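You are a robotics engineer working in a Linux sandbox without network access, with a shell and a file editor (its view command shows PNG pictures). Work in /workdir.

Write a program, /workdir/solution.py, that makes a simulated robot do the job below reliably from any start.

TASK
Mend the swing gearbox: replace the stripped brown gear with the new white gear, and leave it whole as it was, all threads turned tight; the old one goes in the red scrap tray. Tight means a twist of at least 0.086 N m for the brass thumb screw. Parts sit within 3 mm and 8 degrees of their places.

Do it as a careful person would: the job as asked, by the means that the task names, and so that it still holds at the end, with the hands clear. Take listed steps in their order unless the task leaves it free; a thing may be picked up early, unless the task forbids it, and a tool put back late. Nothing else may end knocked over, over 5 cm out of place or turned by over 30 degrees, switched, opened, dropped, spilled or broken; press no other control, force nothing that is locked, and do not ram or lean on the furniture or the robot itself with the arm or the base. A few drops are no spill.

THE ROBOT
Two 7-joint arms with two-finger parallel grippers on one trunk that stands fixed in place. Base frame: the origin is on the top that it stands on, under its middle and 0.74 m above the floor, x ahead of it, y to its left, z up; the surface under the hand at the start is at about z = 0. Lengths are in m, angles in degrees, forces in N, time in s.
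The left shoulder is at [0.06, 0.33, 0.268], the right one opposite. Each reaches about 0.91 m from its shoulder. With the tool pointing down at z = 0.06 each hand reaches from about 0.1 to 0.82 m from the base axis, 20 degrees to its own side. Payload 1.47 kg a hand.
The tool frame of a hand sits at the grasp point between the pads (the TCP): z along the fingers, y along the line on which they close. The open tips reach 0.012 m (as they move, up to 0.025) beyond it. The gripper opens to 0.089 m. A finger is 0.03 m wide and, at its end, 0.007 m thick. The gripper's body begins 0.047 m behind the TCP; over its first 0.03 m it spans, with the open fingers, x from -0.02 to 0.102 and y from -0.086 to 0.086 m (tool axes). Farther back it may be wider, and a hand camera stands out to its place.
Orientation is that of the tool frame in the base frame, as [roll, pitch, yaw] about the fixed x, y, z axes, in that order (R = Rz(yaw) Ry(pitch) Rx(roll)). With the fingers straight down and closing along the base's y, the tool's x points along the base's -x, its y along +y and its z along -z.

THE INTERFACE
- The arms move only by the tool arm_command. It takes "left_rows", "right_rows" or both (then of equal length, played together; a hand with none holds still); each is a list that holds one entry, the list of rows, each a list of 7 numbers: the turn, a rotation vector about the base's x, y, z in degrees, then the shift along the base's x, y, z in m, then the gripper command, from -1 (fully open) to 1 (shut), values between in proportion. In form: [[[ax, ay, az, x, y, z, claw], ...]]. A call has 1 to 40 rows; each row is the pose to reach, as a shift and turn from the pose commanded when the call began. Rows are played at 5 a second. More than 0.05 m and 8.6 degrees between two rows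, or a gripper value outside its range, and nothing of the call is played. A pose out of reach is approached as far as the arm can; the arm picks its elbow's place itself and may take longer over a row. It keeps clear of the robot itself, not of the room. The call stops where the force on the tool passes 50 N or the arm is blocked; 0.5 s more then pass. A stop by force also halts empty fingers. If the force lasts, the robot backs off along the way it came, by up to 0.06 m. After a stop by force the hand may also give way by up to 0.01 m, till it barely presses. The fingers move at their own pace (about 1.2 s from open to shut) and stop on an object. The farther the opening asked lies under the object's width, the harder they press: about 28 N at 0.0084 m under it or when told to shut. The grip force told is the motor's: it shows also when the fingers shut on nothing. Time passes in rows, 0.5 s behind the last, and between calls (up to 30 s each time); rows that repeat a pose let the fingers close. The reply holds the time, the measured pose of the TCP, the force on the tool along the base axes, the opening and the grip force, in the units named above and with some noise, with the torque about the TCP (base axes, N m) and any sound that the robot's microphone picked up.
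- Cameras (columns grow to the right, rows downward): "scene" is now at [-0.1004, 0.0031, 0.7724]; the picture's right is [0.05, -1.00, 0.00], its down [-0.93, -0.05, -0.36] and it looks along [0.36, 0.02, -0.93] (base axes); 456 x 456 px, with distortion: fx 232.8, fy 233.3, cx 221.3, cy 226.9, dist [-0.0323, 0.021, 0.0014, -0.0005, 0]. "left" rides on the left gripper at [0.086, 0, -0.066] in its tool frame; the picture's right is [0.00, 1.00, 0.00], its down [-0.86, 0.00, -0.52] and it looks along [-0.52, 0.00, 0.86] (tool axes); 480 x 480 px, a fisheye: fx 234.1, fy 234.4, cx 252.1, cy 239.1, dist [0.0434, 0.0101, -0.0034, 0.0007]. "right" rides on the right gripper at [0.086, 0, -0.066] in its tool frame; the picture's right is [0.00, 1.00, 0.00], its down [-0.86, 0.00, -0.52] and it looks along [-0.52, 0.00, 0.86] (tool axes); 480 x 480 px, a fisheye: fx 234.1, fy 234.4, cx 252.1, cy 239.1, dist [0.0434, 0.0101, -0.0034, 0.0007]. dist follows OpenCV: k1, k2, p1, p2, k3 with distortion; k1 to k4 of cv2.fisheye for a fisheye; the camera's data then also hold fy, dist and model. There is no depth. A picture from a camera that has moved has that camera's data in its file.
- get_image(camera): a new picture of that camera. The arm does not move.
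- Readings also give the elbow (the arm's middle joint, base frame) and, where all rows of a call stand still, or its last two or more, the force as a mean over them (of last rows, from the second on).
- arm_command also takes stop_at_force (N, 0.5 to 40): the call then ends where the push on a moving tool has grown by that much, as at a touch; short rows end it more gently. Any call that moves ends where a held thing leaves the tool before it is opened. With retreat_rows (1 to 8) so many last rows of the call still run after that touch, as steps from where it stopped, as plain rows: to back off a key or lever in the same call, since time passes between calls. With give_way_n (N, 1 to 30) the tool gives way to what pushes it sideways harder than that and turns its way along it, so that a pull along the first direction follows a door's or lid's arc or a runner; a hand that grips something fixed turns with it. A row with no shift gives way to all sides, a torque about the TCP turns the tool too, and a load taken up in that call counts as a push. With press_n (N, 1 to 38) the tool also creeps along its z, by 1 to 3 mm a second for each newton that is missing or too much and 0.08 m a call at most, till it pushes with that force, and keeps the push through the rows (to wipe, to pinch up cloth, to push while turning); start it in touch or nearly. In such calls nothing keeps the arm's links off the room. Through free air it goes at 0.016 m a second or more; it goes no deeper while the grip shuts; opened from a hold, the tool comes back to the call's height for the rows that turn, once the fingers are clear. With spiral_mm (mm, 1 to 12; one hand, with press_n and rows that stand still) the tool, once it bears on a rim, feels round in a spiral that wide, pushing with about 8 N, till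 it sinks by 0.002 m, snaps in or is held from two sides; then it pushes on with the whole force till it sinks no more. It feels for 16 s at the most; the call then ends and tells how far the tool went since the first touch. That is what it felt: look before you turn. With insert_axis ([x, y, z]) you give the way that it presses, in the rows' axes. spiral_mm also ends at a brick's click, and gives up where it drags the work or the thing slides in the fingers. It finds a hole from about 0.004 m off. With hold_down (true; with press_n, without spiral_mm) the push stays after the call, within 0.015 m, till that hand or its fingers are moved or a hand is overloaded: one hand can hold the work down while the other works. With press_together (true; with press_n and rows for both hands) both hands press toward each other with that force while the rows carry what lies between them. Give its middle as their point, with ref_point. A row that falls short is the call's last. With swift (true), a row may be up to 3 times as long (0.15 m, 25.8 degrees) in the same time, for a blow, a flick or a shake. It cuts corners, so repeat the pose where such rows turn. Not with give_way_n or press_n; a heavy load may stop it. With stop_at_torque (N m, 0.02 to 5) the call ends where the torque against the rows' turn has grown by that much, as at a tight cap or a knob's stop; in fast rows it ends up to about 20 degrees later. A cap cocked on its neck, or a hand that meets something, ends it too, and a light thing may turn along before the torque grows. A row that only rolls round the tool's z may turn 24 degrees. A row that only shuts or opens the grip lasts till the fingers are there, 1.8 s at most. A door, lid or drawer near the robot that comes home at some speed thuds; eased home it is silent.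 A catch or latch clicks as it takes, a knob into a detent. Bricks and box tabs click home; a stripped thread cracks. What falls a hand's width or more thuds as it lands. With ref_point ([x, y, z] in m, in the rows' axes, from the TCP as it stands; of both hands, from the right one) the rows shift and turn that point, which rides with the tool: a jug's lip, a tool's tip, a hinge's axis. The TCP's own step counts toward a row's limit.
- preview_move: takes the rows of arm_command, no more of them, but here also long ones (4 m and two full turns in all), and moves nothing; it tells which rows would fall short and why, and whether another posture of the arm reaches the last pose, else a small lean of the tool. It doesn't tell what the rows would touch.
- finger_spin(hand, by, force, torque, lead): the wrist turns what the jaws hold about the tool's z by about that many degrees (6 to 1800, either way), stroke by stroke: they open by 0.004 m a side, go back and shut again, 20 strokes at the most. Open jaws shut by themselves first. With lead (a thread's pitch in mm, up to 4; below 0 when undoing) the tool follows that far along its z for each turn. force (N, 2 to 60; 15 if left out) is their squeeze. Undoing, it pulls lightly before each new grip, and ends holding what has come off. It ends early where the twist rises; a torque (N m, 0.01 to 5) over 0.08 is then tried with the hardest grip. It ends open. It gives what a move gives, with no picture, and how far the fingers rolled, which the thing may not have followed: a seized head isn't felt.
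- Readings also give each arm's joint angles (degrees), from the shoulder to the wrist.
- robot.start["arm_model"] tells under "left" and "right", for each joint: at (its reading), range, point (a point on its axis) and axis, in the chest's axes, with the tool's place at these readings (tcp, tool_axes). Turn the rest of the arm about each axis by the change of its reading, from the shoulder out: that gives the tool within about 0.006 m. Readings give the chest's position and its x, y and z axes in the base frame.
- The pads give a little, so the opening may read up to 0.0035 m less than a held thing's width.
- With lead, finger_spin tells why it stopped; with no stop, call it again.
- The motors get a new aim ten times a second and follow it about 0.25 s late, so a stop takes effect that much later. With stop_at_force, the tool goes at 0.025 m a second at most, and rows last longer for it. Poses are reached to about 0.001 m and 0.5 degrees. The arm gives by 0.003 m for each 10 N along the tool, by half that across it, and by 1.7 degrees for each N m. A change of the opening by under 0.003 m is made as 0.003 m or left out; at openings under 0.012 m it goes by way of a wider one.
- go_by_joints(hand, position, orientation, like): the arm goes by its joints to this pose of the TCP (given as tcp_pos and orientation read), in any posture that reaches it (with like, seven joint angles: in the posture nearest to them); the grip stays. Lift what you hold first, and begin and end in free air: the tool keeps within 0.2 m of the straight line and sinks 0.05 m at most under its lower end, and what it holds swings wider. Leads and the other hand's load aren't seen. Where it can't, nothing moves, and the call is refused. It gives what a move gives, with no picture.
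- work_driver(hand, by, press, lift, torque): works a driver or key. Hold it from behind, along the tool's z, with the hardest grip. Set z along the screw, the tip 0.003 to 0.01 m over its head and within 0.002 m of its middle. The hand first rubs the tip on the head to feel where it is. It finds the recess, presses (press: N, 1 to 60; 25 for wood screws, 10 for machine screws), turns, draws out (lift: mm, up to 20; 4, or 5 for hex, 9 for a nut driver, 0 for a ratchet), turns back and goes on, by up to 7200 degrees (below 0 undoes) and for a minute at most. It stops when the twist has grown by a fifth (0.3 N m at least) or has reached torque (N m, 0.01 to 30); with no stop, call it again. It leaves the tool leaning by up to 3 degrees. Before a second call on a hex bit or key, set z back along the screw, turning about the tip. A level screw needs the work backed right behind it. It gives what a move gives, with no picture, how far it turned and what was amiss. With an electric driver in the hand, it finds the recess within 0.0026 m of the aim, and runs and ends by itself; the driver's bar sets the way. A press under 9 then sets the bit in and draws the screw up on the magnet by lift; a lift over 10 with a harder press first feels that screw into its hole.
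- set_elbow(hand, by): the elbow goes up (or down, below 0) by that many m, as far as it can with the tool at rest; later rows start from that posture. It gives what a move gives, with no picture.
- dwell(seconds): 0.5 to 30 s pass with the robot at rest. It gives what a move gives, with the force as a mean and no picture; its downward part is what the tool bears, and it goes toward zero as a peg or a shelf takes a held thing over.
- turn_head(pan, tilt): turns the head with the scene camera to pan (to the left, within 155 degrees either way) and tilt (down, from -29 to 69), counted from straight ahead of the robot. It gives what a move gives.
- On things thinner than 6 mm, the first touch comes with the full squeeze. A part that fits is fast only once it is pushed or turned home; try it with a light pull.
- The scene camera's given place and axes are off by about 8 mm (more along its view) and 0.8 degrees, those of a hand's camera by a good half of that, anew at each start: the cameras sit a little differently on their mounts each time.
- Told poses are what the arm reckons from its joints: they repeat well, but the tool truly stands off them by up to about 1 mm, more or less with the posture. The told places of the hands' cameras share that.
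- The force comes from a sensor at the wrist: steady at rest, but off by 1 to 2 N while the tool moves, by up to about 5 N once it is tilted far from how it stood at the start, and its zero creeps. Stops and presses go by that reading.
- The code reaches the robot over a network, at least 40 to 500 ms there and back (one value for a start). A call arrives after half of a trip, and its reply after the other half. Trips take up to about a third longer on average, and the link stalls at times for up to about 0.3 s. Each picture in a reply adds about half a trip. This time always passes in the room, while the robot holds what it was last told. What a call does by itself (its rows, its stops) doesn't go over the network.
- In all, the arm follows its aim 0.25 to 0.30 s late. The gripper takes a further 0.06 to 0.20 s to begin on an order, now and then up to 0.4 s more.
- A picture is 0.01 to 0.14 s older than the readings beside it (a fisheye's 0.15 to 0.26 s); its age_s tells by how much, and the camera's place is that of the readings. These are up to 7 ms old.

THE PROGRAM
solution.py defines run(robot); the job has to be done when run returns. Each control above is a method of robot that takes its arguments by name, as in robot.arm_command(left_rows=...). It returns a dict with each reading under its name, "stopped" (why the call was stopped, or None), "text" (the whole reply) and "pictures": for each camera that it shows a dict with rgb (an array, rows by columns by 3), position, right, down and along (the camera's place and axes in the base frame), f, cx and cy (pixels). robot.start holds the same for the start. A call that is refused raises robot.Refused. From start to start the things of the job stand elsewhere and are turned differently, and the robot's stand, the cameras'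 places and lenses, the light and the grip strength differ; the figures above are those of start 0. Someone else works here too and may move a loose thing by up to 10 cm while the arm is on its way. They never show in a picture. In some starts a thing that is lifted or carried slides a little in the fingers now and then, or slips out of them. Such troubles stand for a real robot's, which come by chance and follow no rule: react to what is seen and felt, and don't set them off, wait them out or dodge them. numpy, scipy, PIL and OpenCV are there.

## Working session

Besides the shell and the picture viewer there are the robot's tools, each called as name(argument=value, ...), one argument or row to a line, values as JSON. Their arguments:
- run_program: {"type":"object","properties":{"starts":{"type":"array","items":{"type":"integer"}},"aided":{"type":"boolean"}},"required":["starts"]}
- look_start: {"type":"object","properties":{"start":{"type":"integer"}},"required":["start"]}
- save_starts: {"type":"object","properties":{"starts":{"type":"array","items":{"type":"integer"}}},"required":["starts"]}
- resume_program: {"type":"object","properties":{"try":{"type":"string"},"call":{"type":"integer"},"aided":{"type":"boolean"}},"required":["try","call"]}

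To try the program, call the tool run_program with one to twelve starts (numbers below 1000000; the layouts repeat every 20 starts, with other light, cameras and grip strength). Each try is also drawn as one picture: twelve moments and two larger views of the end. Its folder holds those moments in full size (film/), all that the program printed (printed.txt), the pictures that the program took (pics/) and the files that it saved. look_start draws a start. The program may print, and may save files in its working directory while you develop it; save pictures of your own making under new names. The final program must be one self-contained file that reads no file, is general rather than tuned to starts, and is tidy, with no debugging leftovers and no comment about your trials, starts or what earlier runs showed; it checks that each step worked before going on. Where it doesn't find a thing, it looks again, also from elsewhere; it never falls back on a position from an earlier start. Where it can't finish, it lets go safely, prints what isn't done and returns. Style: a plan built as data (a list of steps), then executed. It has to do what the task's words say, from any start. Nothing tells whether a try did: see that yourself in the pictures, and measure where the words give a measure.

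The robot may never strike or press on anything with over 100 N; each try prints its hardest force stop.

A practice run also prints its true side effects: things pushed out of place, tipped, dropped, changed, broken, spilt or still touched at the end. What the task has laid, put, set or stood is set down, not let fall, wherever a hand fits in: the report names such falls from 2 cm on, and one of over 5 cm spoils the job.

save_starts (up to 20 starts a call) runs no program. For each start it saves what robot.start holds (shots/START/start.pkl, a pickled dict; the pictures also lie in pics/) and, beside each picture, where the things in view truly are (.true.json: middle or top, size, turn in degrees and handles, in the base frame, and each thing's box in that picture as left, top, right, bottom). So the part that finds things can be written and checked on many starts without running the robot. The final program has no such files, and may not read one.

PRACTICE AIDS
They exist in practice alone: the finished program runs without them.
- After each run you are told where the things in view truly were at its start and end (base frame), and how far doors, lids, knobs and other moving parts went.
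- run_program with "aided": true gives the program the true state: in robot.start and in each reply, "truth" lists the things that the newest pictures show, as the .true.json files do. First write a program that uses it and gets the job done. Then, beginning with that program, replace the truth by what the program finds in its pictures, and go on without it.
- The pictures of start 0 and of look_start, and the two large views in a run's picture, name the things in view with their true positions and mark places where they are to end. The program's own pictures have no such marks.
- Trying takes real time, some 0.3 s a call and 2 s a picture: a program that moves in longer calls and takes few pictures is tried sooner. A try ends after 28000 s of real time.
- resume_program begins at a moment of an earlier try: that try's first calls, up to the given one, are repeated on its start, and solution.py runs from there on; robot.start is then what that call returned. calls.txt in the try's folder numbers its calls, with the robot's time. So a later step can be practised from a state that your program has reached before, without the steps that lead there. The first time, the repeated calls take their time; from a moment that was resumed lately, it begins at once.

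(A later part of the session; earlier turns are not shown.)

```bash
cd /workdir; cat src/40_arm.py src/50_planner.py
```

```text
# ---------------------------------------------------------------------------- the arm

HOME = np.array([0.3, -0.2, 0.27, -90.0, 0.0])
HOME_JOINTS = [28, -40, 0, 145, 0, 70, -60]
ELBOW_HEIGHT = 0.56
LEFT_PARK = np.array([0.22, 0.5, 0.35])
WRIST = 0.247  # behind the TCP
SLIGHT_TILT = 17


def within_reach(stance):
    """The stance with its yaw counted within the wrist's range, or None if the arm can't take it."""
    wrist = carried(tool(stance), [0, 0, -WRIST]) - SHOULDER
    middle = np.degrees(np.arctan2(wrist[1], wrist[0])) - 180
    off = wrapped(stance[3] - middle)
    nearest = np.linalg.norm([*wrist[:2], max(wrist[2], 0)])  # on the way down to it
    return facing(stance, middle + off) if nearest > 0.175 and np.linalg.norm(wrist) < 0.68 and abs(off) < 155 else None


def is_roomy(stance):
    """Whether the hand stands so well out from the robot's own body that the arm is sure of room for itself."""
    wrist = carried(tool(stance), [0, 0, -WRIST])
    shoulders = np.array([SHOULDER, SHOULDER * (1, -1, 1)])
    return min(stance[0], wrist[0]) > 0.15 and np.linalg.norm(wrist - shoulders, axis=1).min() > 0.26


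class Arm:
    """The right arm, moved from stance to stance."""

    def __init__(self, robot):
        self.robot, self.reply = robot, robot.start
        self.mount = inverse(self.pose) @ camera_pose(robot.start["pictures"]["right"])
        self.camera_error = np.eye(4)
        self.opening = WIDEST
        self.sounds = ""
        self.aim = HOME
        self._take_stock()

    @property
    def pose(self):
        pose = shift(*self.reply["right_tcp_pos"])
        pose[:3, :3] = Rotation.from_euler("xyz", self.reply["right_orientation"], degrees=True).as_matrix()
        return pose

    @property
    def width(self):
        return self.reply["right_grip_width"]

    def _call(self, name, **arguments):
        self.reply = getattr(self.robot, name)(**arguments)
        self.sounds += str(self.reply.get("heard") or "")

    def _take_stock(self):
        """Counts on from where the tool is measured to be."""
        self.commanded = pose = self.pose
        yaw = self.aim[3] + wrapped(heading(pose @ turn(z=90)) - 90 - self.aim[3])
        tilt = np.degrees(np.arctan2(pose[:3, 2] @ turn(z=yaw)[:3, 0], -pose[2, 2]))
        self.aim = np.array([*pose[:3, 3], yaw, tilt if abs(tilt - self.aim[4]) > 3 else self.aim[4]])

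    def _rows(self, stances, openings):
        rows, last = [], np.zeros(3)
        for stance, opening in zip(stances, openings):
            short = turn_between(self.commanded, tool(stance))
            long = short * (1 - 360 / max(np.linalg.norm(short), 1e-9))
            last = short if np.linalg.norm(short - last) < np.linalg.norm(long - last) else long
            rows.append(np.r_[last, stance[:3] - self.commanded[:3, 3], 1 - 2 * opening / WIDEST].tolist())
        return [rows]

    def make_ready(self):
        """Parks the left hand and brings the right one over the bench."""
        way = between(np.zeros(5), np.r_[LEFT_PARK - self.reply["left_tcp_pos"], 0, 0], 0.03)
        self._call("arm_command", left_rows=[[[0, 0, 0, *step[:3].tolist(), -1] for step in way]])
        angles = Rotation.from_matrix(tool(HOME)[:3, :3]).as_euler("xyz", degrees=True)
        self._call("go_by_joints", hand="right", position=HOME[:3].tolist(), orientation=angles.tolist(),
                   like=HOME_JOINTS)
        self.aim = HOME
        self._take_stock()

    def lift_elbow(self):
        """Brings the elbow back up if it has swung out, so that the joints keep clear of their ends."""
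        sunk = ELBOW_HEIGHT - self.reply["right_elbow"][2]
        if sunk > 0.05 and abs(self.reply["right_joint angles"][4]) > 25 and abs(self.aim[4]) < SLIGHT_TILT:
            self._call("set_elbow", hand="right", by=sunk)
            self._take_stock()

    def look(self):
        picture = self.robot.get_image(camera="right")["pictures"]["right"]
        return View(picture, self.width, self.mount, self.camera_error)

    def can_follow(self, corners):
        """Whether the robot reckons that it reaches all these stances in turn."""
        ways = ([stance for a, b in zip([self.aim, *corners], corners) for stance in between(a, b, step, 500 * step)]
                for step in (0.02, 0.04, 0.08, 0.16, 0.3))
        way = next(way for way in ways if len(way) <= 40)
        reply = self.robot.preview_move(right_rows=self._rows(way, [self.opening] * len(way)))
        return "every row is in reach" in reply["text"]

    def play(self, stances, openings=None, **options):
        """One call through these stances. Tells whether it was stopped or fell well short."""
        openings = openings or [self.opening] * len(stances)
        self._call("arm_command", right_rows=self._rows(stances, openings), **options)
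        self.aim, self.commanded, self.opening = stances[-1], tool(stances[-1]), openings[-1]
        stopped = bool(self.reply["stopped"]) or not self.is_at(self.aim, 0.02)
        if stopped or "press_n" in options:
            self._take_stock()
        return stopped

    def go(self, stance, step=0.03, **options):
        """A straight move through free air. What it falls short by is made up for in the next one."""
        way = between(self.aim, stance, step)
        if any(self.play(way[first:first + 20], **options) for first in range(0, len(way), 20)):
            return True
        short = np.clip((self.pose[:3, 3] - stance[:3]) / 2, -0.0007, 0.0007)
        self.commanded = shift(*self.pose[:3, 3] - short - stance[:3]) @ tool(stance)
        self.commanded[:3, :3] = (turn(*turn_between(tool(stance), self.pose) / 2) @ tool(stance))[:3, :3]
        return False

    def is_at(self, stance, within):
        turned = np.linalg.norm(turn_between(self.pose, tool(stance)))
        return turned < 3 and np.linalg.norm(self.pose[:3, 3] - stance[:3]) < within

    def settle(self, stance):
        for _ in range(4):
            if np.allclose(self.aim, stance) and apart(self.pose, tool(stance)) < 0.0003 or self.go(stance, 0.005):
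                return

    def lower(self, stance, step=0.002, force=3):
        """Feels its way down to a stance. Tells whether something bore it up on the way."""
        stopped_at = np.inf
        while self.go(stance, step, stop_at_force=force):
            if stopped_at - self.aim[2] < 0.0007:
                return True
            stopped_at, step = self.aim[2], 0.001
        return False

    def give_way(self):
        """Lets the next moves give way to the sideways push that the tool feels now."""
        push = np.clip(self.reply["right_wrist_force"][:2], -6, 6)
        self.commanded = shift(*-0.00013 * push) @ self.commanded

    def is_held_down(self):
        """A light pull on what the fingers hold. If it gives, the hand stays up."""
        start, height = self.aim, self.pose[2, 3]
        self.play(between(start, raised(start, 0.004), 0.001), stop_at_force=5)
        if self.pose[2, 3] - height > 0.0025:
            return False
        self.play([start])
        return True

    def set_fingers(self, opening):
        self._call("arm_command", right_rows=[[[0, 0, 0, 0, 0, 0, 1 - 2 * opening / WIDEST]] * 2])
        self.opening = opening
        if self.reply["stopped"]:
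            self._take_stock()

    def press(self, force, rows=2, **options):
        """Presses straight down where it stands. With a spiral, tells whether that found a way in."""
        self._take_stock()
        self.commanded = tool(self.aim)
        self.play([self.aim] * rows, press_n=force, **options)
        return "it sank" in self.reply["text"]

    def twist(self, torque):
        """Turns the screw between the fingers on with the hardest grip. Tells whether the twist rose to the torque."""
        self._call("finger_spin", hand="right", by=90, force=60, torque=torque, lead=1000 * PITCH)
        self._take_stock()
        self.opening = self.width
        return "rose to the torque" in self.reply["text"]


# ---------------------------------------------------------------------------- choosing grips, places and ways

HOVER = 0.05          # above a grip, for the last look
CLEARANCE = 0.015     # around the hand and its load on the way
LOWEST_WAY = 0.05     # over all loose things, wherever they are
SWINGS = sorted(range(-165, 181, 15), key=abs)
TILTS = (0, -8, 8, -15, 15, -25, 25, 32, -35, -45, -52, -58)
ASIDES = (0, 0.005, -0.005, 0.008, -0.008, 0.0105, -0.0105)

# The leans at which a part may be let go, for each kind of goal. A part that can't be stood up at once is
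# laid on its side for a new grip: "handy" so that the next grip can stand it up, "side" any way round.
# One that lies in a tight spot is first just moved "clear" of it, with a rough grip and leaning as it does.
LEANS = {"seat": (0,), "block": (0,), "mat": (0, 10, 20), "tray": (0, 90, 109, 180),
         "handy": (67, 90, 100, 110, 120), "side": (67, 90, 100, 110, 120), "upturned": (180,)}


@dataclass
class Grip:
    part: Thing
    hold: Hold
    stance: np.ndarray        # at which the part is taken
    held: np.ndarray          # the part's pose in the tool frame
    seems: np.ndarray = None  # how far off that the camera shows it
    slide: float = 0.0        # how far it was since seen to slide toward the fingertips

    def _fit(self, view, placed, start, spread, reaches):
        hand, shape = view.to_camera @ view.tool, self.part.kind.shape
        return fit_outline([view], lambda values, _: [(shape, hand @ placed(values))], start, spread, reaches)

    def _spun(self, angle):
        return self.held @ turn(z=0 if self.part.kind.round else angle)

    def close_at(self, pose):
        """Takes in the tool's true pose as the fingers close. Only across the pads do they centre the part."""
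        middle = [0, 0, self.hold.height]
        off = carried(inverse(pose) @ self.part.pose, middle) - carried(self.held, middle)
        self.held = shift(off[0], 0, off[2]) @ self.held

    def memorise(self, view):
        """Notes how the part shows between the fingers before it is lifted."""
        reaches = (4, 3, 2, 1.5, 1, 1) if self.part.kind.round else (10, 7, 5, 3, 2, 1, 1)
        spread = (0.001, 0.0005, 3)
        fit = self._fit(view, lambda values: shift(*values[:2]) @ self._spun(values[2]), np.zeros(3), spread, reaches)
        self.seems, self.held = shift(*fit.values[:2]), self._spun(fit.values[2])

    def _can_be(self, held):
        """Whether the part would still lie between the pads at this pose, and clear of the fingers otherwise."""
        shape, fingers = self.part.kind.shape, hand_shape(self.hold.width + 0.002)
        return (shape.points(held)[:, 2].min() < tip_reach(self.hold.width) - 0.002
                and gap_between((fingers, np.eye(4)), (shape, held)) > -0.002)

    def update(self, view):
        """Sees whether the part has since slid, tipped or spun in the fingers."""
        kind, pivot = self.part.kind, shift(z=tip_reach(self.hold.width) - self.hold.depth)

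        def slid(values):
            return pivot @ turn(y=values[1]) @ inverse(pivot) @ shift(z=values[0]) @ self._spun(values[2])

        def first_look(values):
            pose = view.to_camera @ view.tool @ self.seems @ slid(values)
            outline = view.contour([(kind.shape, pose)])[0]
            if len(outline) < 20:
                return 0.0
            gap, weight = nearest_edges(view, *view.normals(outline, pose), 2)
            return float(np.mean(weight / (1 + (gap / 1.5) ** 2)))

        def refined(start, doubt):
            reaches = (3, 2, 1.5, 1, 1) if kind.round else (7, 5, 3, 2, 1, 1)
            spread = (0.002, 2 if start[1] else 0.01, 3)
            fit = self._fit(view, lambda values: self.seems @ slid(values), start, spread, reaches)
            return fit.support + colour_share(view, kind, view.tool @ self.seems @ slid(fit.values)) - doubt, fit.values

        fits = [refined(np.zeros(3), 0)]
        for pitches, doubt in (((0,), 0.1), ((-32, -24, -16, -8, 8, 16, 24, 32), 0.3)):
            starts = [(0.001 * slide, pitch, 0) for slide in range(-10, 16) for pitch in pitches]
            starts = sorted((start for start in starts if self._can_be(slid(start))), key=first_look)
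            fits += [fit for fit in (refined(start, doubt) for start in starts[-3:]) if self._can_be(slid(fit[1]))]
        merit, values = max(fits, key=lambda fit: fit[0])
        if merit > 0.7:
            values[0] *= abs(values[0]) > 0.0006
            self.held, self.slide = slid(values), self.slide + values[0]


@dataclass
class Place:
    stance: np.ndarray    # at which the part is let go
    entry: float          # how far above that the part is free of shaft or hole

    @property
    def hover(self):
        return raised(self.stance, self.entry + CLEARANCE)


def lowest(bodies):
    return min(shape.points(pose)[:, 2].min() for shape, pose in bodies)


def own_room(bodies):
    """The least room that these bodies leave to the robot's trunk and the arm's foot."""
    return -max(OWN_BODY.depth(np.eye(4), shape.points(pose)).max() for shape, pose in bodies)


def is_like(a, b):
    """Whether the fingers stand much the same at these two stances."""
    return np.linalg.norm((a - b)[:3]) < 0.004 and abs(wrapped(a[3] - b[3])) < 10 and abs(a[4] - b[4]) < 10


def hand_at(stance, opening, grip=None):
    """The bodies of the hand and of what it holds."""
    pose = tool(stance)
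    if grip is None:
        return [(hand_shape(opening, True), pose)]
    return [(hand_shape(grip.hold.width, True), pose), (grip.part.kind.shape, pose @ grip.held)]


def grip_on(part, hold, yaw, tilt=0.0, aside=0.0):
    """The grip with the hold this far aside of the pads' middle. The pads square the part's axis to their faces."""
    depth = min(hold.depth, 0.008 - 0.38 * abs(aside))
    pinch = shift(aside, 0, tip_reach(hold.width) - depth)
    stance = np.r_[carried(part.pose, [0, 0, hold.height]) - (tool([0, 0, 0, yaw, tilt]) @ pinch)[:3, 3], yaw, tilt]
    held = inverse(tool(stance)) @ part.pose
    squared = turn(*np.degrees(np.cross(held[:3, 2], held[:3, 2] * (1, 0, 1))))
    return Grip(part, hold, stance, pinch @ squared @ inverse(pinch) @ held)


def rough_hold(part, yaw):
    """A hold on the whole of a part, however it lies between fingers that face this yaw."""
    across = (part.kind.shape.points(part.pose) - part.kind.middle(part.pose)) @ turn(z=yaw)[:3, 1]
    return Hold(part.kind.height / 2, 2 * np.abs(across).max(), 0.004)


class Planner:
    """Finds stances that the arm can take and that leave room to everything on the bench."""

    def __init__(self, bench, arm):
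        self.bench, self.arm = bench, arm
        self._righting_grips = lru_cache(maxsize=None)(self._righting_grips)
        self._can_right = lru_cache(maxsize=None)(self._can_right)

    @property
    def usual_yaw(self):
        """The fingers close along the line of the screws and the camera rides over the motor."""
        return heading(self.bench.gearbox) - 90

    def is_free(self, stance, opening, grip=None, own_clearance=CLEARANCE):
        bodies, reached = hand_at(stance, opening, grip), within_reach(stance)
        return (reached is not None and abs(reached[3] - stance[3]) < 1 and lowest(bodies) > LOWEST_WAY
                and own_room(bodies) > own_clearance and self.bench.room(bodies) > CLEARANCE)

    def way(self, start, end, opening, grip=None):
        """The corners of the lowest clear way up, across and down; by the middle of the bench if need be.

        A hand that is tilted far stands upright for a wide swing, which would else wind the wrist up.
        The way may keep as near to the robot's own body as its ends are.
        """
        own_clearance = min(CLEARANCE, *(own_room(hand_at(stance, opening, grip)) - 0.002 for stance in (start, end)))
        upright = [stance * (1, 1, 1, 1, 0) for stance in (start, end)]
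        detour = [facing(HOME, np.clip(stance[3], -300, 0)) for stance in (start, end)]
        routes = [[start, end], [start, *detour, end]]
        wide = abs(end[3] - start[3]) > 20 or np.linalg.norm((end - start)[:2]) > 0.05
        if wide and max(abs(start[4]), abs(end[4])) > SLIGHT_TILT:
            routes.insert(0, [start, *upright, end])
        for stances in routes:
            heights = max(start[2], end[2]) + 0.001 * np.arange(19) ** 2
            for height in heights[heights < 0.36]:
                corners = [raised(stance, height - stance[2]) for stance in stances]
                steps = [step for a, b in zip(corners, corners[1:]) for step in between(a, b, 0.015, 12)]
                if all(self.is_free(step, opening, grip, own_clearance) for step in [corners[0], *steps[::-1]]):
                    return [*corners, end]
        return None

    def _has_room(self, stance, opening, part, margin):
        """Whether the open hand has this much room at a stance, and comes down to it without touching anything."""
        def room(by):
            hand = hand_at(raised(stance, by), opening)
            return min(own_room(hand), self.bench.room(hand, but=[part]))
        return (stance is not None and room(0) > margin
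                and all(room(by) > max(margin, 0.001) for by in (HOVER, 0.017, 0.033, 0.075)))

    def grips(self, part, stop):
        """All grips that suit a part's shape, clear the ground and can set it down at this stop, the plainest first."""
        kind, pose = part.kind, part.pose
        slant = np.hypot(*pose[:2, 2])
        first = azimuth_of(pose) if slant > 0.1 else self.usual_yaw if kind.round else heading(pose) - 90
        yaws = [first + swing for swing in SWINGS if slant * abs(np.sin(np.radians(swing))) < 0.2]
        holds = list(product(kind.holds, yaws))
        if stop == "clear":
            holds = [(rough_hold(part, first + swing), first + swing) for swing in SWINGS if kind.round]
        choices = [(0, 0, holds[0])] if part.nest == "seat" else product(ASIDES, TILTS, holds)
        for aside, tilt, (hold, yaw) in choices:
            grip = grip_on(part, hold, yaw, tilt, aside)
            if self._tilts(grip, stop):
                hand = hand_at(grip.stance, hold.width + 0.002)
                if lowest(hand) > 0.001 and gap_between(hand[0], part.body) > -0.0003:
                    yield grip

    def choose_grip(self, part, goal):
        """A grip and where it can take the part: to the goal, or to a stop where it can be gripped better."""
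        self._righting_grips.cache_clear()
        self._can_right.cache_clear()
        lying = ["handy", "side", "upturned"] if lean(part.pose) > 45 else []
        stops = dict.fromkeys([goal, part.kind.stand, "mat", *lying, *["clear"] * (part.nest != "seat")])
        for stop, margin in [*product(stops, (0.005, 0.001)), *product(stops, (-0.004,))]:
            targets = self._targets(part, stop)
            for grip in self.grips(part, stop):
                if any(is_like(grip.stance, blocked) for blocked in part.blocked):
                    continue
                grip.stance, opening = within_reach(grip.stance), grip.hold.opening
                if self._has_room(grip.stance, opening, part, margin) and any(self._places(grip, stop, targets)):
                    there = self.way(self.arm.aim, raised(grip.stance, HOVER), opening)
                    if there and self.arm.can_follow([*there, grip.stance]):
                        return grip, stop
        raise Mishap(f"the hand can't get at the {part.name}")

    def choose_place(self, grip, goal):
        for place in self._places(grip, goal, self._targets(grip.part, goal)):
            there = self.way(self.arm.aim, place.hover, 0, grip)
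            if there and self.arm.can_follow([*there, place.stance]):
                return place
        return None

    def _targets(self, part, goal):
        """Where the part may stand for this goal, each with the height of the way in."""
        bench = self.bench
        if goal == "seat":
            pose = bench.seat_of(part) @ shift(z=part.rise)
            return [(pose[:3, 3], (COVER_TOP if part.kind is SCREW else SHAFT_TOP) - pose[2, 3])]
        if goal == "block":
            others = [screw.pose for screw in bench.screws if screw is not part and screw.nest == "block"]
            holes = [hole for hole in bench.holes() if all(apart(hole, other) > 0.01 for other in others)]
            return [(hole[:3, 3], BLOCK.height - hole[2, 3]) for hole in holes]
        if goal == "tray":
            return [(carried(bench.tray.pose, [x, 0, 0.004]), 0.0) for x in (0, -0.015, 0.015)]
        return [(np.append(spot, 0), 0.0) for spot in bench.bare_spots(part)]

    @staticmethod
    def _tilts(grip, goal):
        """The tilts of the tool at which the part may be let go."""
        kind = grip.part.kind
        upright = np.degrees(np.arctan2(grip.held[0, 2], grip.held[2, 2])) + 180
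        if goal == "seat":
            return [wrapped(upright)] if grip.hold is kind.holds[0] and abs(wrapped(upright)) < SLIGHT_TILT else []
        if goal == "clear":
            return [grip.stance[4]]
        leans = [angle for angle in LEANS[goal] if goal != "mat" or angle <= kind.rights_itself]
        tilts = [wrapped(upright + sign * angle) for angle in leans for sign in ((1, -1) if angle % 180 else (1,))]
        return [tilt for tilt in tilts if min(TILTS) - 1 < tilt < max(TILTS) + 1]

    def _places(self, grip, goal, targets):
        """All places among the targets where the hand has room to let its load go."""
        part = grip.part
        for tilt in self._tilts(grip, goal):
            hand, load = hand_at([0, 0, 0, 0, tilt], 0, grip)
            foot = load[1][:3, 3]
            if goal not in ("seat", "block"):
                foot = np.append(part.kind.middle(load[1])[:2], lowest([hand, load]))
                if lowest([load]) - foot[2] > 0.005:
                    continue
            first = self.usual_yaw if part.kind.round else heading(self.bench.gearbox) - heading(load[1])
            yaws = np.add(first, SWINGS if part.kind.round or goal != "seat" else [0])
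            for yaw, (target, entry) in product(yaws, targets):
                if goal != "handy" or self._is_handy(part, tuple(target), turn(z=yaw) @ load[1]):
                    stance = within_reach(np.r_[target - carried(turn(z=yaw), foot), yaw, tilt])
                    if self._has_room(stance, grip.hold.opening, part, 0.001 if entry else 0.005):
                        yield Place(stance, entry)

    def _is_handy(self, part, spot, pose):
        """Whether the next grip can stand up a part that is laid here, turned like this pose, even if it rolls."""
        rests = [angle for angle in part.kind.rests if abs(angle - lean(pose)) < 31]
        return all(self._can_right(part, spot, rest, 15 * (round(azimuth_of(pose) / 15) + roll))
                   for roll in (0, -1, 1) for rest in rests)

    def _can_right(self, part, spot, rest, azimuth):
        for grip in self._righting_grips(part, rest):
            position = carried(shift(*spot) @ turn(z=azimuth), grip.stance[:3])
            stance = within_reach(np.r_[position, grip.stance[3] + azimuth, grip.stance[4]])
            if self._has_room(stance, grip.hold.opening, part, 0.005) and is_roomy(stance):
                return True
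        return False

    def _righting_grips(self, part, rest):
        """Some grips that can stand up a part which lies over the origin at this lean."""
        lying = replace(part, pose=part.kind.resting(rest), nest="loose")
        targets = self._targets(part, "mat")
        return list(islice((grip for grip in self.grips(lying, "mat") if any(self._places(grip, "mat", targets))), 6))

    def lookouts(self, thing, opening, grip):
        """Stances from which to look for a thing: around its last place first, then all over the bench."""
        last = (self.bench.gearbox if thing.pose is None else thing.pose)[:2, 3]
        others = sorted(product((0.2, 0.36), np.arange(-0.48, 0.3, 0.14)), key=lambda spot: np.linalg.norm(last - spot))
        sides = (0, 90, -90, 45, -45, 180)
        for spot, swings in [(last, sides), (last, sides[1:]), (last, sides[2:]), *((spot, sides) for spot in others)]:
            stances = (within_reach(np.r_[carried(shift(*spot) @ turn(z=yaw), [0.05, 0, height]), yaw, 0])
                       for yaw in np.add(self.usual_yaw, swings) for height in (0.13, 0.17, 0.22))
            yield from self._first_free(stances, opening, grip)

    def side_views(self, part, opening):
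        """Stances close over a part, from which the camera looks at it from different sides."""
        middle = part.kind.middle(part.pose)
        for ahead, swing in product((0, 0.05), (0, 90, -90, 180, 45, -45, 135, -135)):
            stances = (within_reach(np.r_[middle + (ahead, 0, height), self.usual_yaw + swing, 0])
                       for height in (0.07, 0.1, 0.13, 0.16))
            yield from self._first_free(stances, opening)

    def _first_free(self, stances, opening, grip=None):
        return islice((stance for stance in stances if stance is not None and self.is_free(stance, opening, grip)), 1)

    def stroke(self, stance, screw):
        """The least and the greatest yaw between which the hand can turn a screw."""
        def is_open(yaw):
            reached = within_reach(facing(stance, yaw))
            hand = hand_at(facing(stance, yaw), SCREW.holds[0].width)
            return reached is not None and abs(reached[3] - yaw) < 1 and self.bench.room(hand, but=[screw]) > 0.002
        high = stance[3] + 5 * sum(1 for _ in takewhile(is_open, stance[3] + np.arange(5, 111, 5)))
        low = stance[3] - 5 * sum(1 for _ in takewhile(is_open, np.arange(stance[3] - 5, high - 155, -5)))
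        if high - low < 30:
            raise Trouble(f"there is no room to turn the {screw.name}")
        return low, high
```

```bash
cd /workdir; cat src/60_mender.py src/70_plan.py
```

```text
# ---------------------------------------------------------------------------- the work

TRIES = 8
LOOKING = 0.05  # an opening at which the fingers hide little
TIGHT = 0.15    # N m, well over the 0.086 that is asked for
SEATED = 0.003  # how far above its seat the camera may show a part that is home
SURVEY = [HOME + (0, y, 0, 0, 0) for y in (0, 0.2, 0.4)]
SURVEY_FURTHER = [np.array([0.34, y, 0.29, yaw, 0]) for y, yaw in ((0.1, 0), (-0.12, -5), (-0.4, -60))]
CLOSE_LOOKS = ((-135, 0.02), (-90, 0), (-90, 0.06), (-45, 0.02), (-10, 0), (-10, 0.05))  # yaw, and how far ahead


class Mender:
    """The skills that the plan is made of. Each one checks its outcome, and tries again or raises Trouble."""

    def __init__(self, robot):
        self.arm, self.bench = Arm(robot), Bench()
        self.planner = Planner(self.bench, self.arm)
        self.grip = None

    def carry_out(self, skill, *arguments):
        """Does one step. After a mishap the hand backs off, looks afresh for the part at issue and tries again."""
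        for tried in range(TRIES):
            try:
                if tried:
                    self.back_off(*arguments[:1])
                return skill(self, *arguments)
            except Mishap as mishap:
                print(f"Mishap: {mishap}.")
        raise Trouble(f"it went wrong {TRIES} times")

    def back_off(self, part=None):
        self.move(raised(self.arm.aim, 0.02), 0.005)
        self.arm.lift_elbow()
        if part and self.grip is None:
            part.doubted = True
            self.seek(part)

    # -- moving and looking

    def move(self, stance, step=0.03):
        stopped = self.arm.go(stance, step)
        self.check_load()
        if stopped:
            raise Mishap("the arm fell short")

    def check_load(self):
        """If the load is gone, opens the fingers, which may have shut on the shaft in its stead."""
        grip = self.grip
        if grip and self.arm.width < grip.hold.width - 0.003:
            self.let_go_of("loose")
            self.arm.set_fingers(grip.hold.opening)
            raise Mishap(f"the {grip.part.name} slipped out of the fingers")

    def let_go_of(self, nest):
        part = self.grip.part
        part.pose, part.nest, self.grip = self.arm.pose @ self.grip.held, nest, None

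    def travel(self, stance, opening=None):
        """Goes to a stance over everything that is in the way."""
        arm = self.arm
        opening = arm.opening if opening is None else opening
        corners = [stance]
        if np.linalg.norm((stance - arm.aim)[:2]) > 0.01 or np.linalg.norm((stance - arm.aim)[3:]) > 10:
            corners = self.planner.way(arm.aim, stance, max(opening, arm.width), self.grip)
        if corners is None:
            raise Mishap("there is no clear way")
        for corner in corners:
            if corner is not corners[0] or corner is stance:
                arm.opening = opening
            fingers_to_move = corner is stance and not self.grip and abs(arm.width - opening) > 0.003
            plumb = np.all(np.abs(corner - arm.aim) < (0.001, 0.001, np.inf, 1, 1))
            if fingers_to_move or not np.allclose(corner, arm.aim):
                self.move(corner, 0.008 if plumb and self.grip else 0.025)
            if corner is not stance:
                arm.lift_elbow()

    def spot(self, thing, view):
        """Looks for a thing in a view and notes where it is. A screw may have been moved along with its block."""
        seen = self.bench.find(thing, view)
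        if seen is None and thing.nest == "block" and self.spot(self.bench.block, view):
            seen = self.bench.find(thing, view)
        if seen is not None:
            self.bench.note(thing, seen)
        return seen is not None

    def views_from(self, stances, opening):
        """Goes to each of these stances that can be reached, and gives the view from there."""
        for stance in stances:
            way = self.planner.way(self.arm.aim, stance, opening, self.grip)
            if way and self.arm.can_follow(way):
                self.travel(stance, opening)
                yield self.arm.look()

    def seek(self, thing):
        opening = 0 if self.grip else LOOKING
        for view in self.views_from(self.planner.lookouts(thing, opening, self.grip), opening):
            if self.spot(thing, view) and (self.grip or thing.is_plain or self.examine(thing, view)):
                return
        raise Trouble(f"the {thing.name} is nowhere to be seen")

    def examine(self, part, first_view):
        """Measures a part that doesn't plainly stand on the mat. False if it turns out not to be there."""
        views = [*islice(self.views_from(self.planner.side_views(part, LOOKING), LOOKING), 3), first_view][:3]
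        seen = self.bench.find_fallen(part, views) if len(views) > 1 else None
        if seen is None:
            part.missed_at += (part.pose,)
        else:
            self.bench.note(part, seen)
            part.doubted = False
        return seen is not None

    def locate(self, part):
        """Looks for a part from here, and from elsewhere if need be. Tells whether the one look was enough."""
        if not self.spot(part, self.arm.look()):
            print(f"The {part.name} isn't where it was. Looking for it.")
            part.missed_at += (part.pose,)
        elif part.is_plain:
            return True
        self.seek(part)
        return False

    def survey(self):
        """Finds the gearbox, measures it and the camera's seat from all sides, then finds the loose things."""
        arm, bench = self.arm, self.bench
        arm.make_ready()
        views = []
        for stances in (SURVEY, SURVEY_FURTHER):
            for stance in stances:
                self.move(stance)
                views.append(arm.look())
            if bench.find_gearbox(views) and self.measure(views):
                break
        else:
            raise Trouble("the gearbox is nowhere to be seen")
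        for thing in (bench.block, bench.tray, bench.new_gear):
            sightings = [seen for seen in (bench.find(thing, view) for view in views) if seen is not None]
            if sightings:
                bench.note(thing, max(sightings, key=lambda seen: seen.merit))
            else:
                self.seek(thing)
        bench.map_out(views)

    def measure(self, views):
        """Adds close views of the gearbox, and tells whether its model fits them."""
        arm, bench = self.arm, self.bench
        bench.map_out(views)
        near = []
        for yaw, ahead in CLOSE_LOOKS:
            stance = within_reach(np.r_[carried(shift(*bench.gearbox[:2, 3]) @ turn(z=yaw), [ahead, 0, 0.15]), yaw, 0])
            if stance is not None and self.planner.is_free(stance, WIDEST):
                self.travel(stance, WIDEST)
                near.append(arm.look())
        error, support = bench.measure_gearbox(near) if len(near) > 2 and bench.find_gearbox(near) else (None, 0)
        if support < 0.55:
            self.travel(HOME)
            return False
        arm.camera_error = error
        views += near
        for view in views:
            view.correct(error)
        return True

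    # -- taking and putting

    def bring(self, part, goal):
        """Brings a part to its seat, the block, the tray or a bare spot of the mat, by other stops if need be."""
        for _ in range(TRIES):
            if self.bench.is_at(part, goal):
                return
            if goal == "seat" and part.kind is SCREW and self.grip is None:
                self.square_cover()
            stop = self.take(part, goal) if self.grip is None else goal
            if not self.put(stop) and not self.set_aside(but=stop):
                raise Trouble(f"there is nowhere to set the {part.name} down")
            self.locate(part)
        if not self.bench.is_at(part, goal):
            raise Trouble(f"the {part.name} didn't get there in {TRIES} tries")

    def take(self, part, goal):
        """Picks a part up. Tells where it can be taken with that grip."""
        grip, stop = self.planner.choose_grip(part, goal)
        for _ in range(4):
            self.travel(raised(grip.stance, HOVER), grip.hold.opening)
            expected = part.pose
            in_sight = self.locate(part)
            grip, stop = self.planner.choose_grip(part, goal)
            if in_sight and apart(expected, part.pose) < 0.008:
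                break
        else:
            raise Mishap(f"the {part.name} doesn't show from close by")
        part.missed_at, part.doubted = (), False
        part.firm = part.firm and apart(part.pose, self.bench.seat_of(part)) < 0.005
        self.reach_for(grip)
        if part.firm and part.kind is SCREW:
            self.unscrew(grip)
        else:
            self.close_on(grip, rough=stop == "clear")
            grip.memorise(self.arm.look())
        self.grip, part.nest, part.blocked, self.arm.sounds = grip, "hand", (), ""
        if part.firm:
            self.pull_off(part)
        elif 5 < lean(part.pose) < 45:
            self.move(self.arm.aim + np.r_[0.012 * part.pose[:3, 2], 0, 0], 0.003)
        return stop

    def reach_for(self, grip):
        """Brings the open fingers down on both sides of a part."""
        self.travel(raised(grip.stance, HOVER), grip.hold.opening)
        if not self.arm.lower(grip.stance, 0.0026, 4):
            self.arm.settle(grip.stance)
        elif self.arm.aim[2] - grip.stance[2] > 0.0025:
            grip.part.blocked += (grip.stance,) * (grip.part.nest == "fallen")
            raise Mishap("the fingers came down on something")

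    def close_on(self, grip, rough=False):
        self.arm.set_fingers(0)
        if rough and 0.006 < self.arm.width < grip.hold.width:
            grip.hold = replace(grip.hold, width=self.arm.width)
        self.check_hold(grip)
        grip.close_at(self.arm.pose)

    def check_hold(self, grip):
        if not -0.0025 < self.arm.width - grip.hold.width < 0.002:
            self.arm.set_fingers(max(grip.hold.opening, self.arm.width + 0.006))
            raise Mishap(f"the fingers didn't close on the {grip.part.name}")

    def pull_off(self, part):
        start = self.arm.aim
        self.arm.play(between(start, raised(start, 0.018), 0.001))
        self.check_load()
        if self.arm.pose[2, 3] - start[2] < 0.012:
            self.arm.play([start])
            self.arm.set_fingers(self.grip.hold.opening)
            self.let_go_of("seat")
            raise Mishap(f"the {part.name} didn't come off")
        part.firm = False

    def put(self, goal):
        """Sets the load down at a goal and lifts the hand off it. False if it didn't go in and is still held."""
        arm, bench, grip = self.arm, self.bench, self.grip
        part, holder = grip.part, {"block": bench.block, "tray": bench.tray}.get(goal)
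        for _ in range(3):
            if holder:
                self.seek(holder)
            place = self.planner.choose_place(grip, goal)
            if place is None:
                return False
            self.travel(place.hover)
            view = arm.look()
            grip.update(view)
            if holder and not bench.follow(holder, view, (part.kind.shape, view.tool @ grip.held)):
                print(f"The {holder.name} isn't where it was. Looking for it.")
                continue
            place = self.planner.choose_place(grip, goal)
            if place is None:
                return False
            if self.sink(place):
                self.let_go_of(goal if goal in ("seat", "block") else "loose")
                arm.set_fingers(grip.hold.opening)
                self.move(raised(arm.aim, HOVER), 0.01)
                return True
            print(f"The {part.name} didn't go down into its place. Trying again.")
            if not holder and goal != "seat":
                bench.avoid(tool(place.stance))
            self.move(raised(arm.aim, max(place.hover[2] - arm.aim[2], 0.005)), 0.004)
        return False

    def set_aside(self, but=None):
        """Sets the load down where it can be gripped afresh."""
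        goals = (self.grip.part.kind.stand, "mat", "side", "upturned", "clear")
        return any(self.put(goal) for goal in goals if goal != but or goal == "mat")

    def sink(self, place):
        """Lowers the load till it bears; if that is too early, feels for the way in. Tells whether it is down."""
        arm, depth = self.arm, place.stance[2]
        deepest = depth - 0.008 - max(self.grip.slide, 0)
        self.travel(raised(place.stance, place.entry + 0.006))
        if place.entry:
            arm.settle(arm.aim)
        bears = arm.lower(raised(place.stance, deepest - depth))
        self.check_load()
        slack = 0.0025 if place.entry else 0.008
        if bears and place.entry and arm.aim[2] - depth > 0.0018:
            if arm.press(6, spiral_mm=3, insert_axis=[0, 0, -1]):
                slack = 0.005
            self.check_load()
            bears = arm.lower(raised(arm.aim, deepest - arm.aim[2]))
            self.check_load()
        return bears and arm.aim[2] - depth < slack

    # -- the cover, the screws and the knob

    def square_cover(self):
        """Turns the cover on the shaft till its holes lie over the threads, unless a screw keeps it there."""
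        arm, bench, cover = self.arm, self.bench, self.bench.cover
        if any(screw.nest == "seat" for screw in bench.screws):
            return
        for _ in range(4):
            grip = grip_on(cover, COVER.holds[0], self.planner.usual_yaw)
            self.travel(raised(grip.stance, HOVER), grip.hold.opening)
            if not self.spot(cover, arm.look()) or cover.nest != "seat":
                raise Trouble("the cover isn't on the gearbox")
            off = wrapped(heading(cover.pose) - heading(bench.gearbox))
            if abs(off) < 0.8:
                return
            self.reach_for(grip)
            self.close_on(grip)
            arm.play(between(arm.aim, facing(arm.aim, arm.aim[3] - off), 1, 2))
            arm.set_fingers(grip.hold.opening)
        self.move(raised(arm.aim, HOVER), 0.01)

    def regrip(self, grip, yaw):
        """Opens the fingers, turns the hand round a screw to this yaw and grips it afresh."""
        arm = self.arm
        stance = grip_on(grip.part, grip.hold, yaw).stance
        way = [arm.aim, *between(arm.aim, stance, 0.003, 22), stance, stance]
        arm.play(way, [grip.hold.opening] * (len(way) - 1) + [0])
        self.check_hold(grip)
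        grip.close_at(arm.pose)

    def turn_screw(self, screw, yaw, pace=22, **options):
        """Turns the gripped screw till the hand faces this yaw, following its thread. Tells whether that was stopped.

        On the way in it leans on the screw a little. A push from the side shows that the hand is off the screw's axis.
        """
        arm, start = self.arm, self.arm.aim
        first = raised(start, -0.001 * (yaw < start[3]))
        last = raised(facing(first, yaw), PITCH * (yaw - start[3]) / 360)
        stopped = arm.play(between(first, last, 1, pace), **options)
        if not stopped:
            arm.give_way()
        height = self.height_of(screw) + PITCH * (arm.aim[3] - start[3]) / 360
        screw.pose = self.bench.seat_of(screw) @ shift(z=np.clip(height, 0, screw.rise))
        return stopped

    def height_of(self, part):
        return part.pose[2, 3] - self.bench.seat_of(part)[2, 3]

    def unscrew(self, grip):
        """Turns a screw out till a light pull lifts it. Each pull is made with a fresh grip, so that it doesn't jam."""
        screw = grip.part
        low, high = self.planner.stroke(grip.stance, screw)
        for _ in range(int(360 * (THREAD_TURNS + 4) / (high - low))):
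            self.regrip(grip, low)
            if self.height_of(screw) > screw.rise - 0.2 * PITCH:
                grip.memorise(self.arm.look())
                screw.firm = self.arm.is_held_down()
                if not screw.firm:
                    return
            self.turn_screw(screw, high)
        self.arm.set_fingers(grip.hold.opening)
        raise Mishap(f"the {screw.name} didn't come off its thread")

    def start_thread(self, screw):
        """Turns a screw in by a turn or so, till it withstands a light pull."""
        self.bring(screw, "seat")
        grip = grip_on(screw, SCREW.holds[0], self.planner.usual_yaw)
        low, high = self.planner.stroke(grip.stance, screw)
        self.reach_for(grip)
        self.regrip(grip, high)
        for _ in range(3):
            for _ in range(int(np.ceil(400 / (high - low)))):
                self.turn_screw(screw, low)
                self.regrip(grip, high)
            screw.firm = self.arm.is_held_down()
            if screw.firm:
                break
            self.arm.lower(raised(self.arm.aim, -0.008))
            screw.pose = self.bench.seat_of(screw) @ shift(z=screw.rise)
        self.arm.set_fingers(grip.hold.opening)
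        self.move(raised(self.arm.aim, HOVER), 0.01)
        if not screw.firm:
            raise Trouble(f"the {screw.name} doesn't catch its thread")

    def tighten(self, screw):
        """Turns a screw down till it bears on the cover, then twists it tight and looks that it is down."""
        arm = self.arm
        for _ in range(3):
            grip = grip_on(screw, SCREW.holds[0], self.planner.usual_yaw)
            low, high = self.planner.stroke(grip.stance, screw)
            self.reach_for(grip)
            while self.height_of(screw) > 1.2 * PITCH:
                self.regrip(grip, high)
                if self.turn_screw(screw, low):
                    break
            for _ in range(int(3 * 360 / (high - low))):
                self.regrip(grip, high)
                if self.turn_screw(screw, low, 10, stop_at_torque=0.08):
                    break
            tight = False
            for _ in range(4):
                arm.set_fingers(grip.hold.opening)
                self.move(grip_on(screw, grip.hold, high - 20).stance)
                tight = arm.twist(TIGHT)
                if tight:
                    break
            arm.set_fingers(grip.hold.opening)
            self.move(raised(arm.aim, HOVER), 0.01)
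            self.travel(raised(grip.stance, HOVER))
            if self.spot(screw, arm.look()) and tight and self.height_of(screw) < SEATED:
                return
        raise Trouble(f"the {screw.name} doesn't get tight")

    def press_home(self, knob):
        """Presses the knob down with the shut fingertips till it snaps on."""
        arm = self.arm
        self.bring(knob, "seat")
        top = np.r_[carried(self.bench.seat_of(knob), [0, 0, KNOB.height + tip_reach(0)]), self.planner.usual_yaw, 0]
        self.travel(raised(top, 0.02), 0)
        for force in (25, 38, 38):
            arm.settle(raised(top, 0.008))
            arm.lower(raised(top, -0.004), 0.001)
            arm.press(force, 12)
            self.move(raised(top, 0.02), 0.005)
            knob.firm = "snap" in arm.sounds
            if knob.firm:
                return
        raise Trouble("the knob doesn't snap on")

    def inspect(self):
        """Looks that the gearbox is whole and that the old gear lies in the tray."""
        bench = self.bench
        for part in (bench.knob, *bench.screws, bench.cover):
            self.locate(part)
            if part.nest != "seat" or self.height_of(part) > SEATED:
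                raise Trouble(f"the {part.name} isn't in its place")
        self.seek(bench.tray)
        self.seek(bench.old_gear)
        if not bench.is_at(bench.old_gear, "tray"):
            self.bring(bench.old_gear, "tray")

    def stand_clear(self):
        """Sets down what is still held and lifts the hand away."""
        arm = self.arm
        with suppress(Trouble, arm.robot.Refused):
            if self.grip:
                self.set_aside()
        if arm.opening == 0 and arm.width > 0.003:
            arm.lower(raised(arm.aim, -arm.aim[2]), 0.004)
            arm.set_fingers(arm.width + 0.01)
        arm.go(raised(arm.aim, max(HOME[2] - arm.aim[2], 0)), 0.015)


# ---------------------------------------------------------------------------- the plan

def make_plan(bench):
    """The job as a list of steps: what is to be done, the skill that does it, and what that is given."""
    near, far = bench.screws
    return [
        ("find the gearbox, the screw block, the tray and the white gear", Mender.survey),
        ("pull the knob off", Mender.bring, bench.knob, "mat"),
        ("take the near screw out", Mender.bring, near, "block"),
        ("take the far screw out", Mender.bring, far, "block"),
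        ("lift the cover off", Mender.bring, bench.cover, "mat"),
        ("put the brown gear in the scrap tray", Mender.bring, bench.old_gear, "tray"),
        ("fit the white gear", Mender.bring, bench.new_gear, "seat"),
        ("put the cover on", Mender.bring, bench.cover, "seat"),
        ("put the far screw in", Mender.bring, far, "seat"),
        ("start the far screw's thread", Mender.start_thread, far),
        ("put the near screw in", Mender.bring, near, "seat"),
        ("start the near screw's thread", Mender.start_thread, near),
        ("tighten the near screw", Mender.tighten, near),
        ("tighten the far screw", Mender.tighten, far),
        ("put the knob on", Mender.bring, bench.knob, "seat"),
        ("press the knob home", Mender.press_home, bench.knob),
        ("check the work", Mender.inspect),
    ]


def run(robot):
    mender = Mender(robot)
    plan = make_plan(mender.bench)
    for index, (task, skill, *arguments) in enumerate(plan):
        try:
            mender.carry_out(skill, *arguments)
        except (Trouble, robot.Refused) as trouble:
            print(f"Stopped: {trouble}.")
            print("Not done: " + "; ".join(step[0] for step in plan[index:]) + ".")
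            break
        print(f"Done: {task}.")
    with suppress(robot.Refused):
        mender.stand_clear()
```

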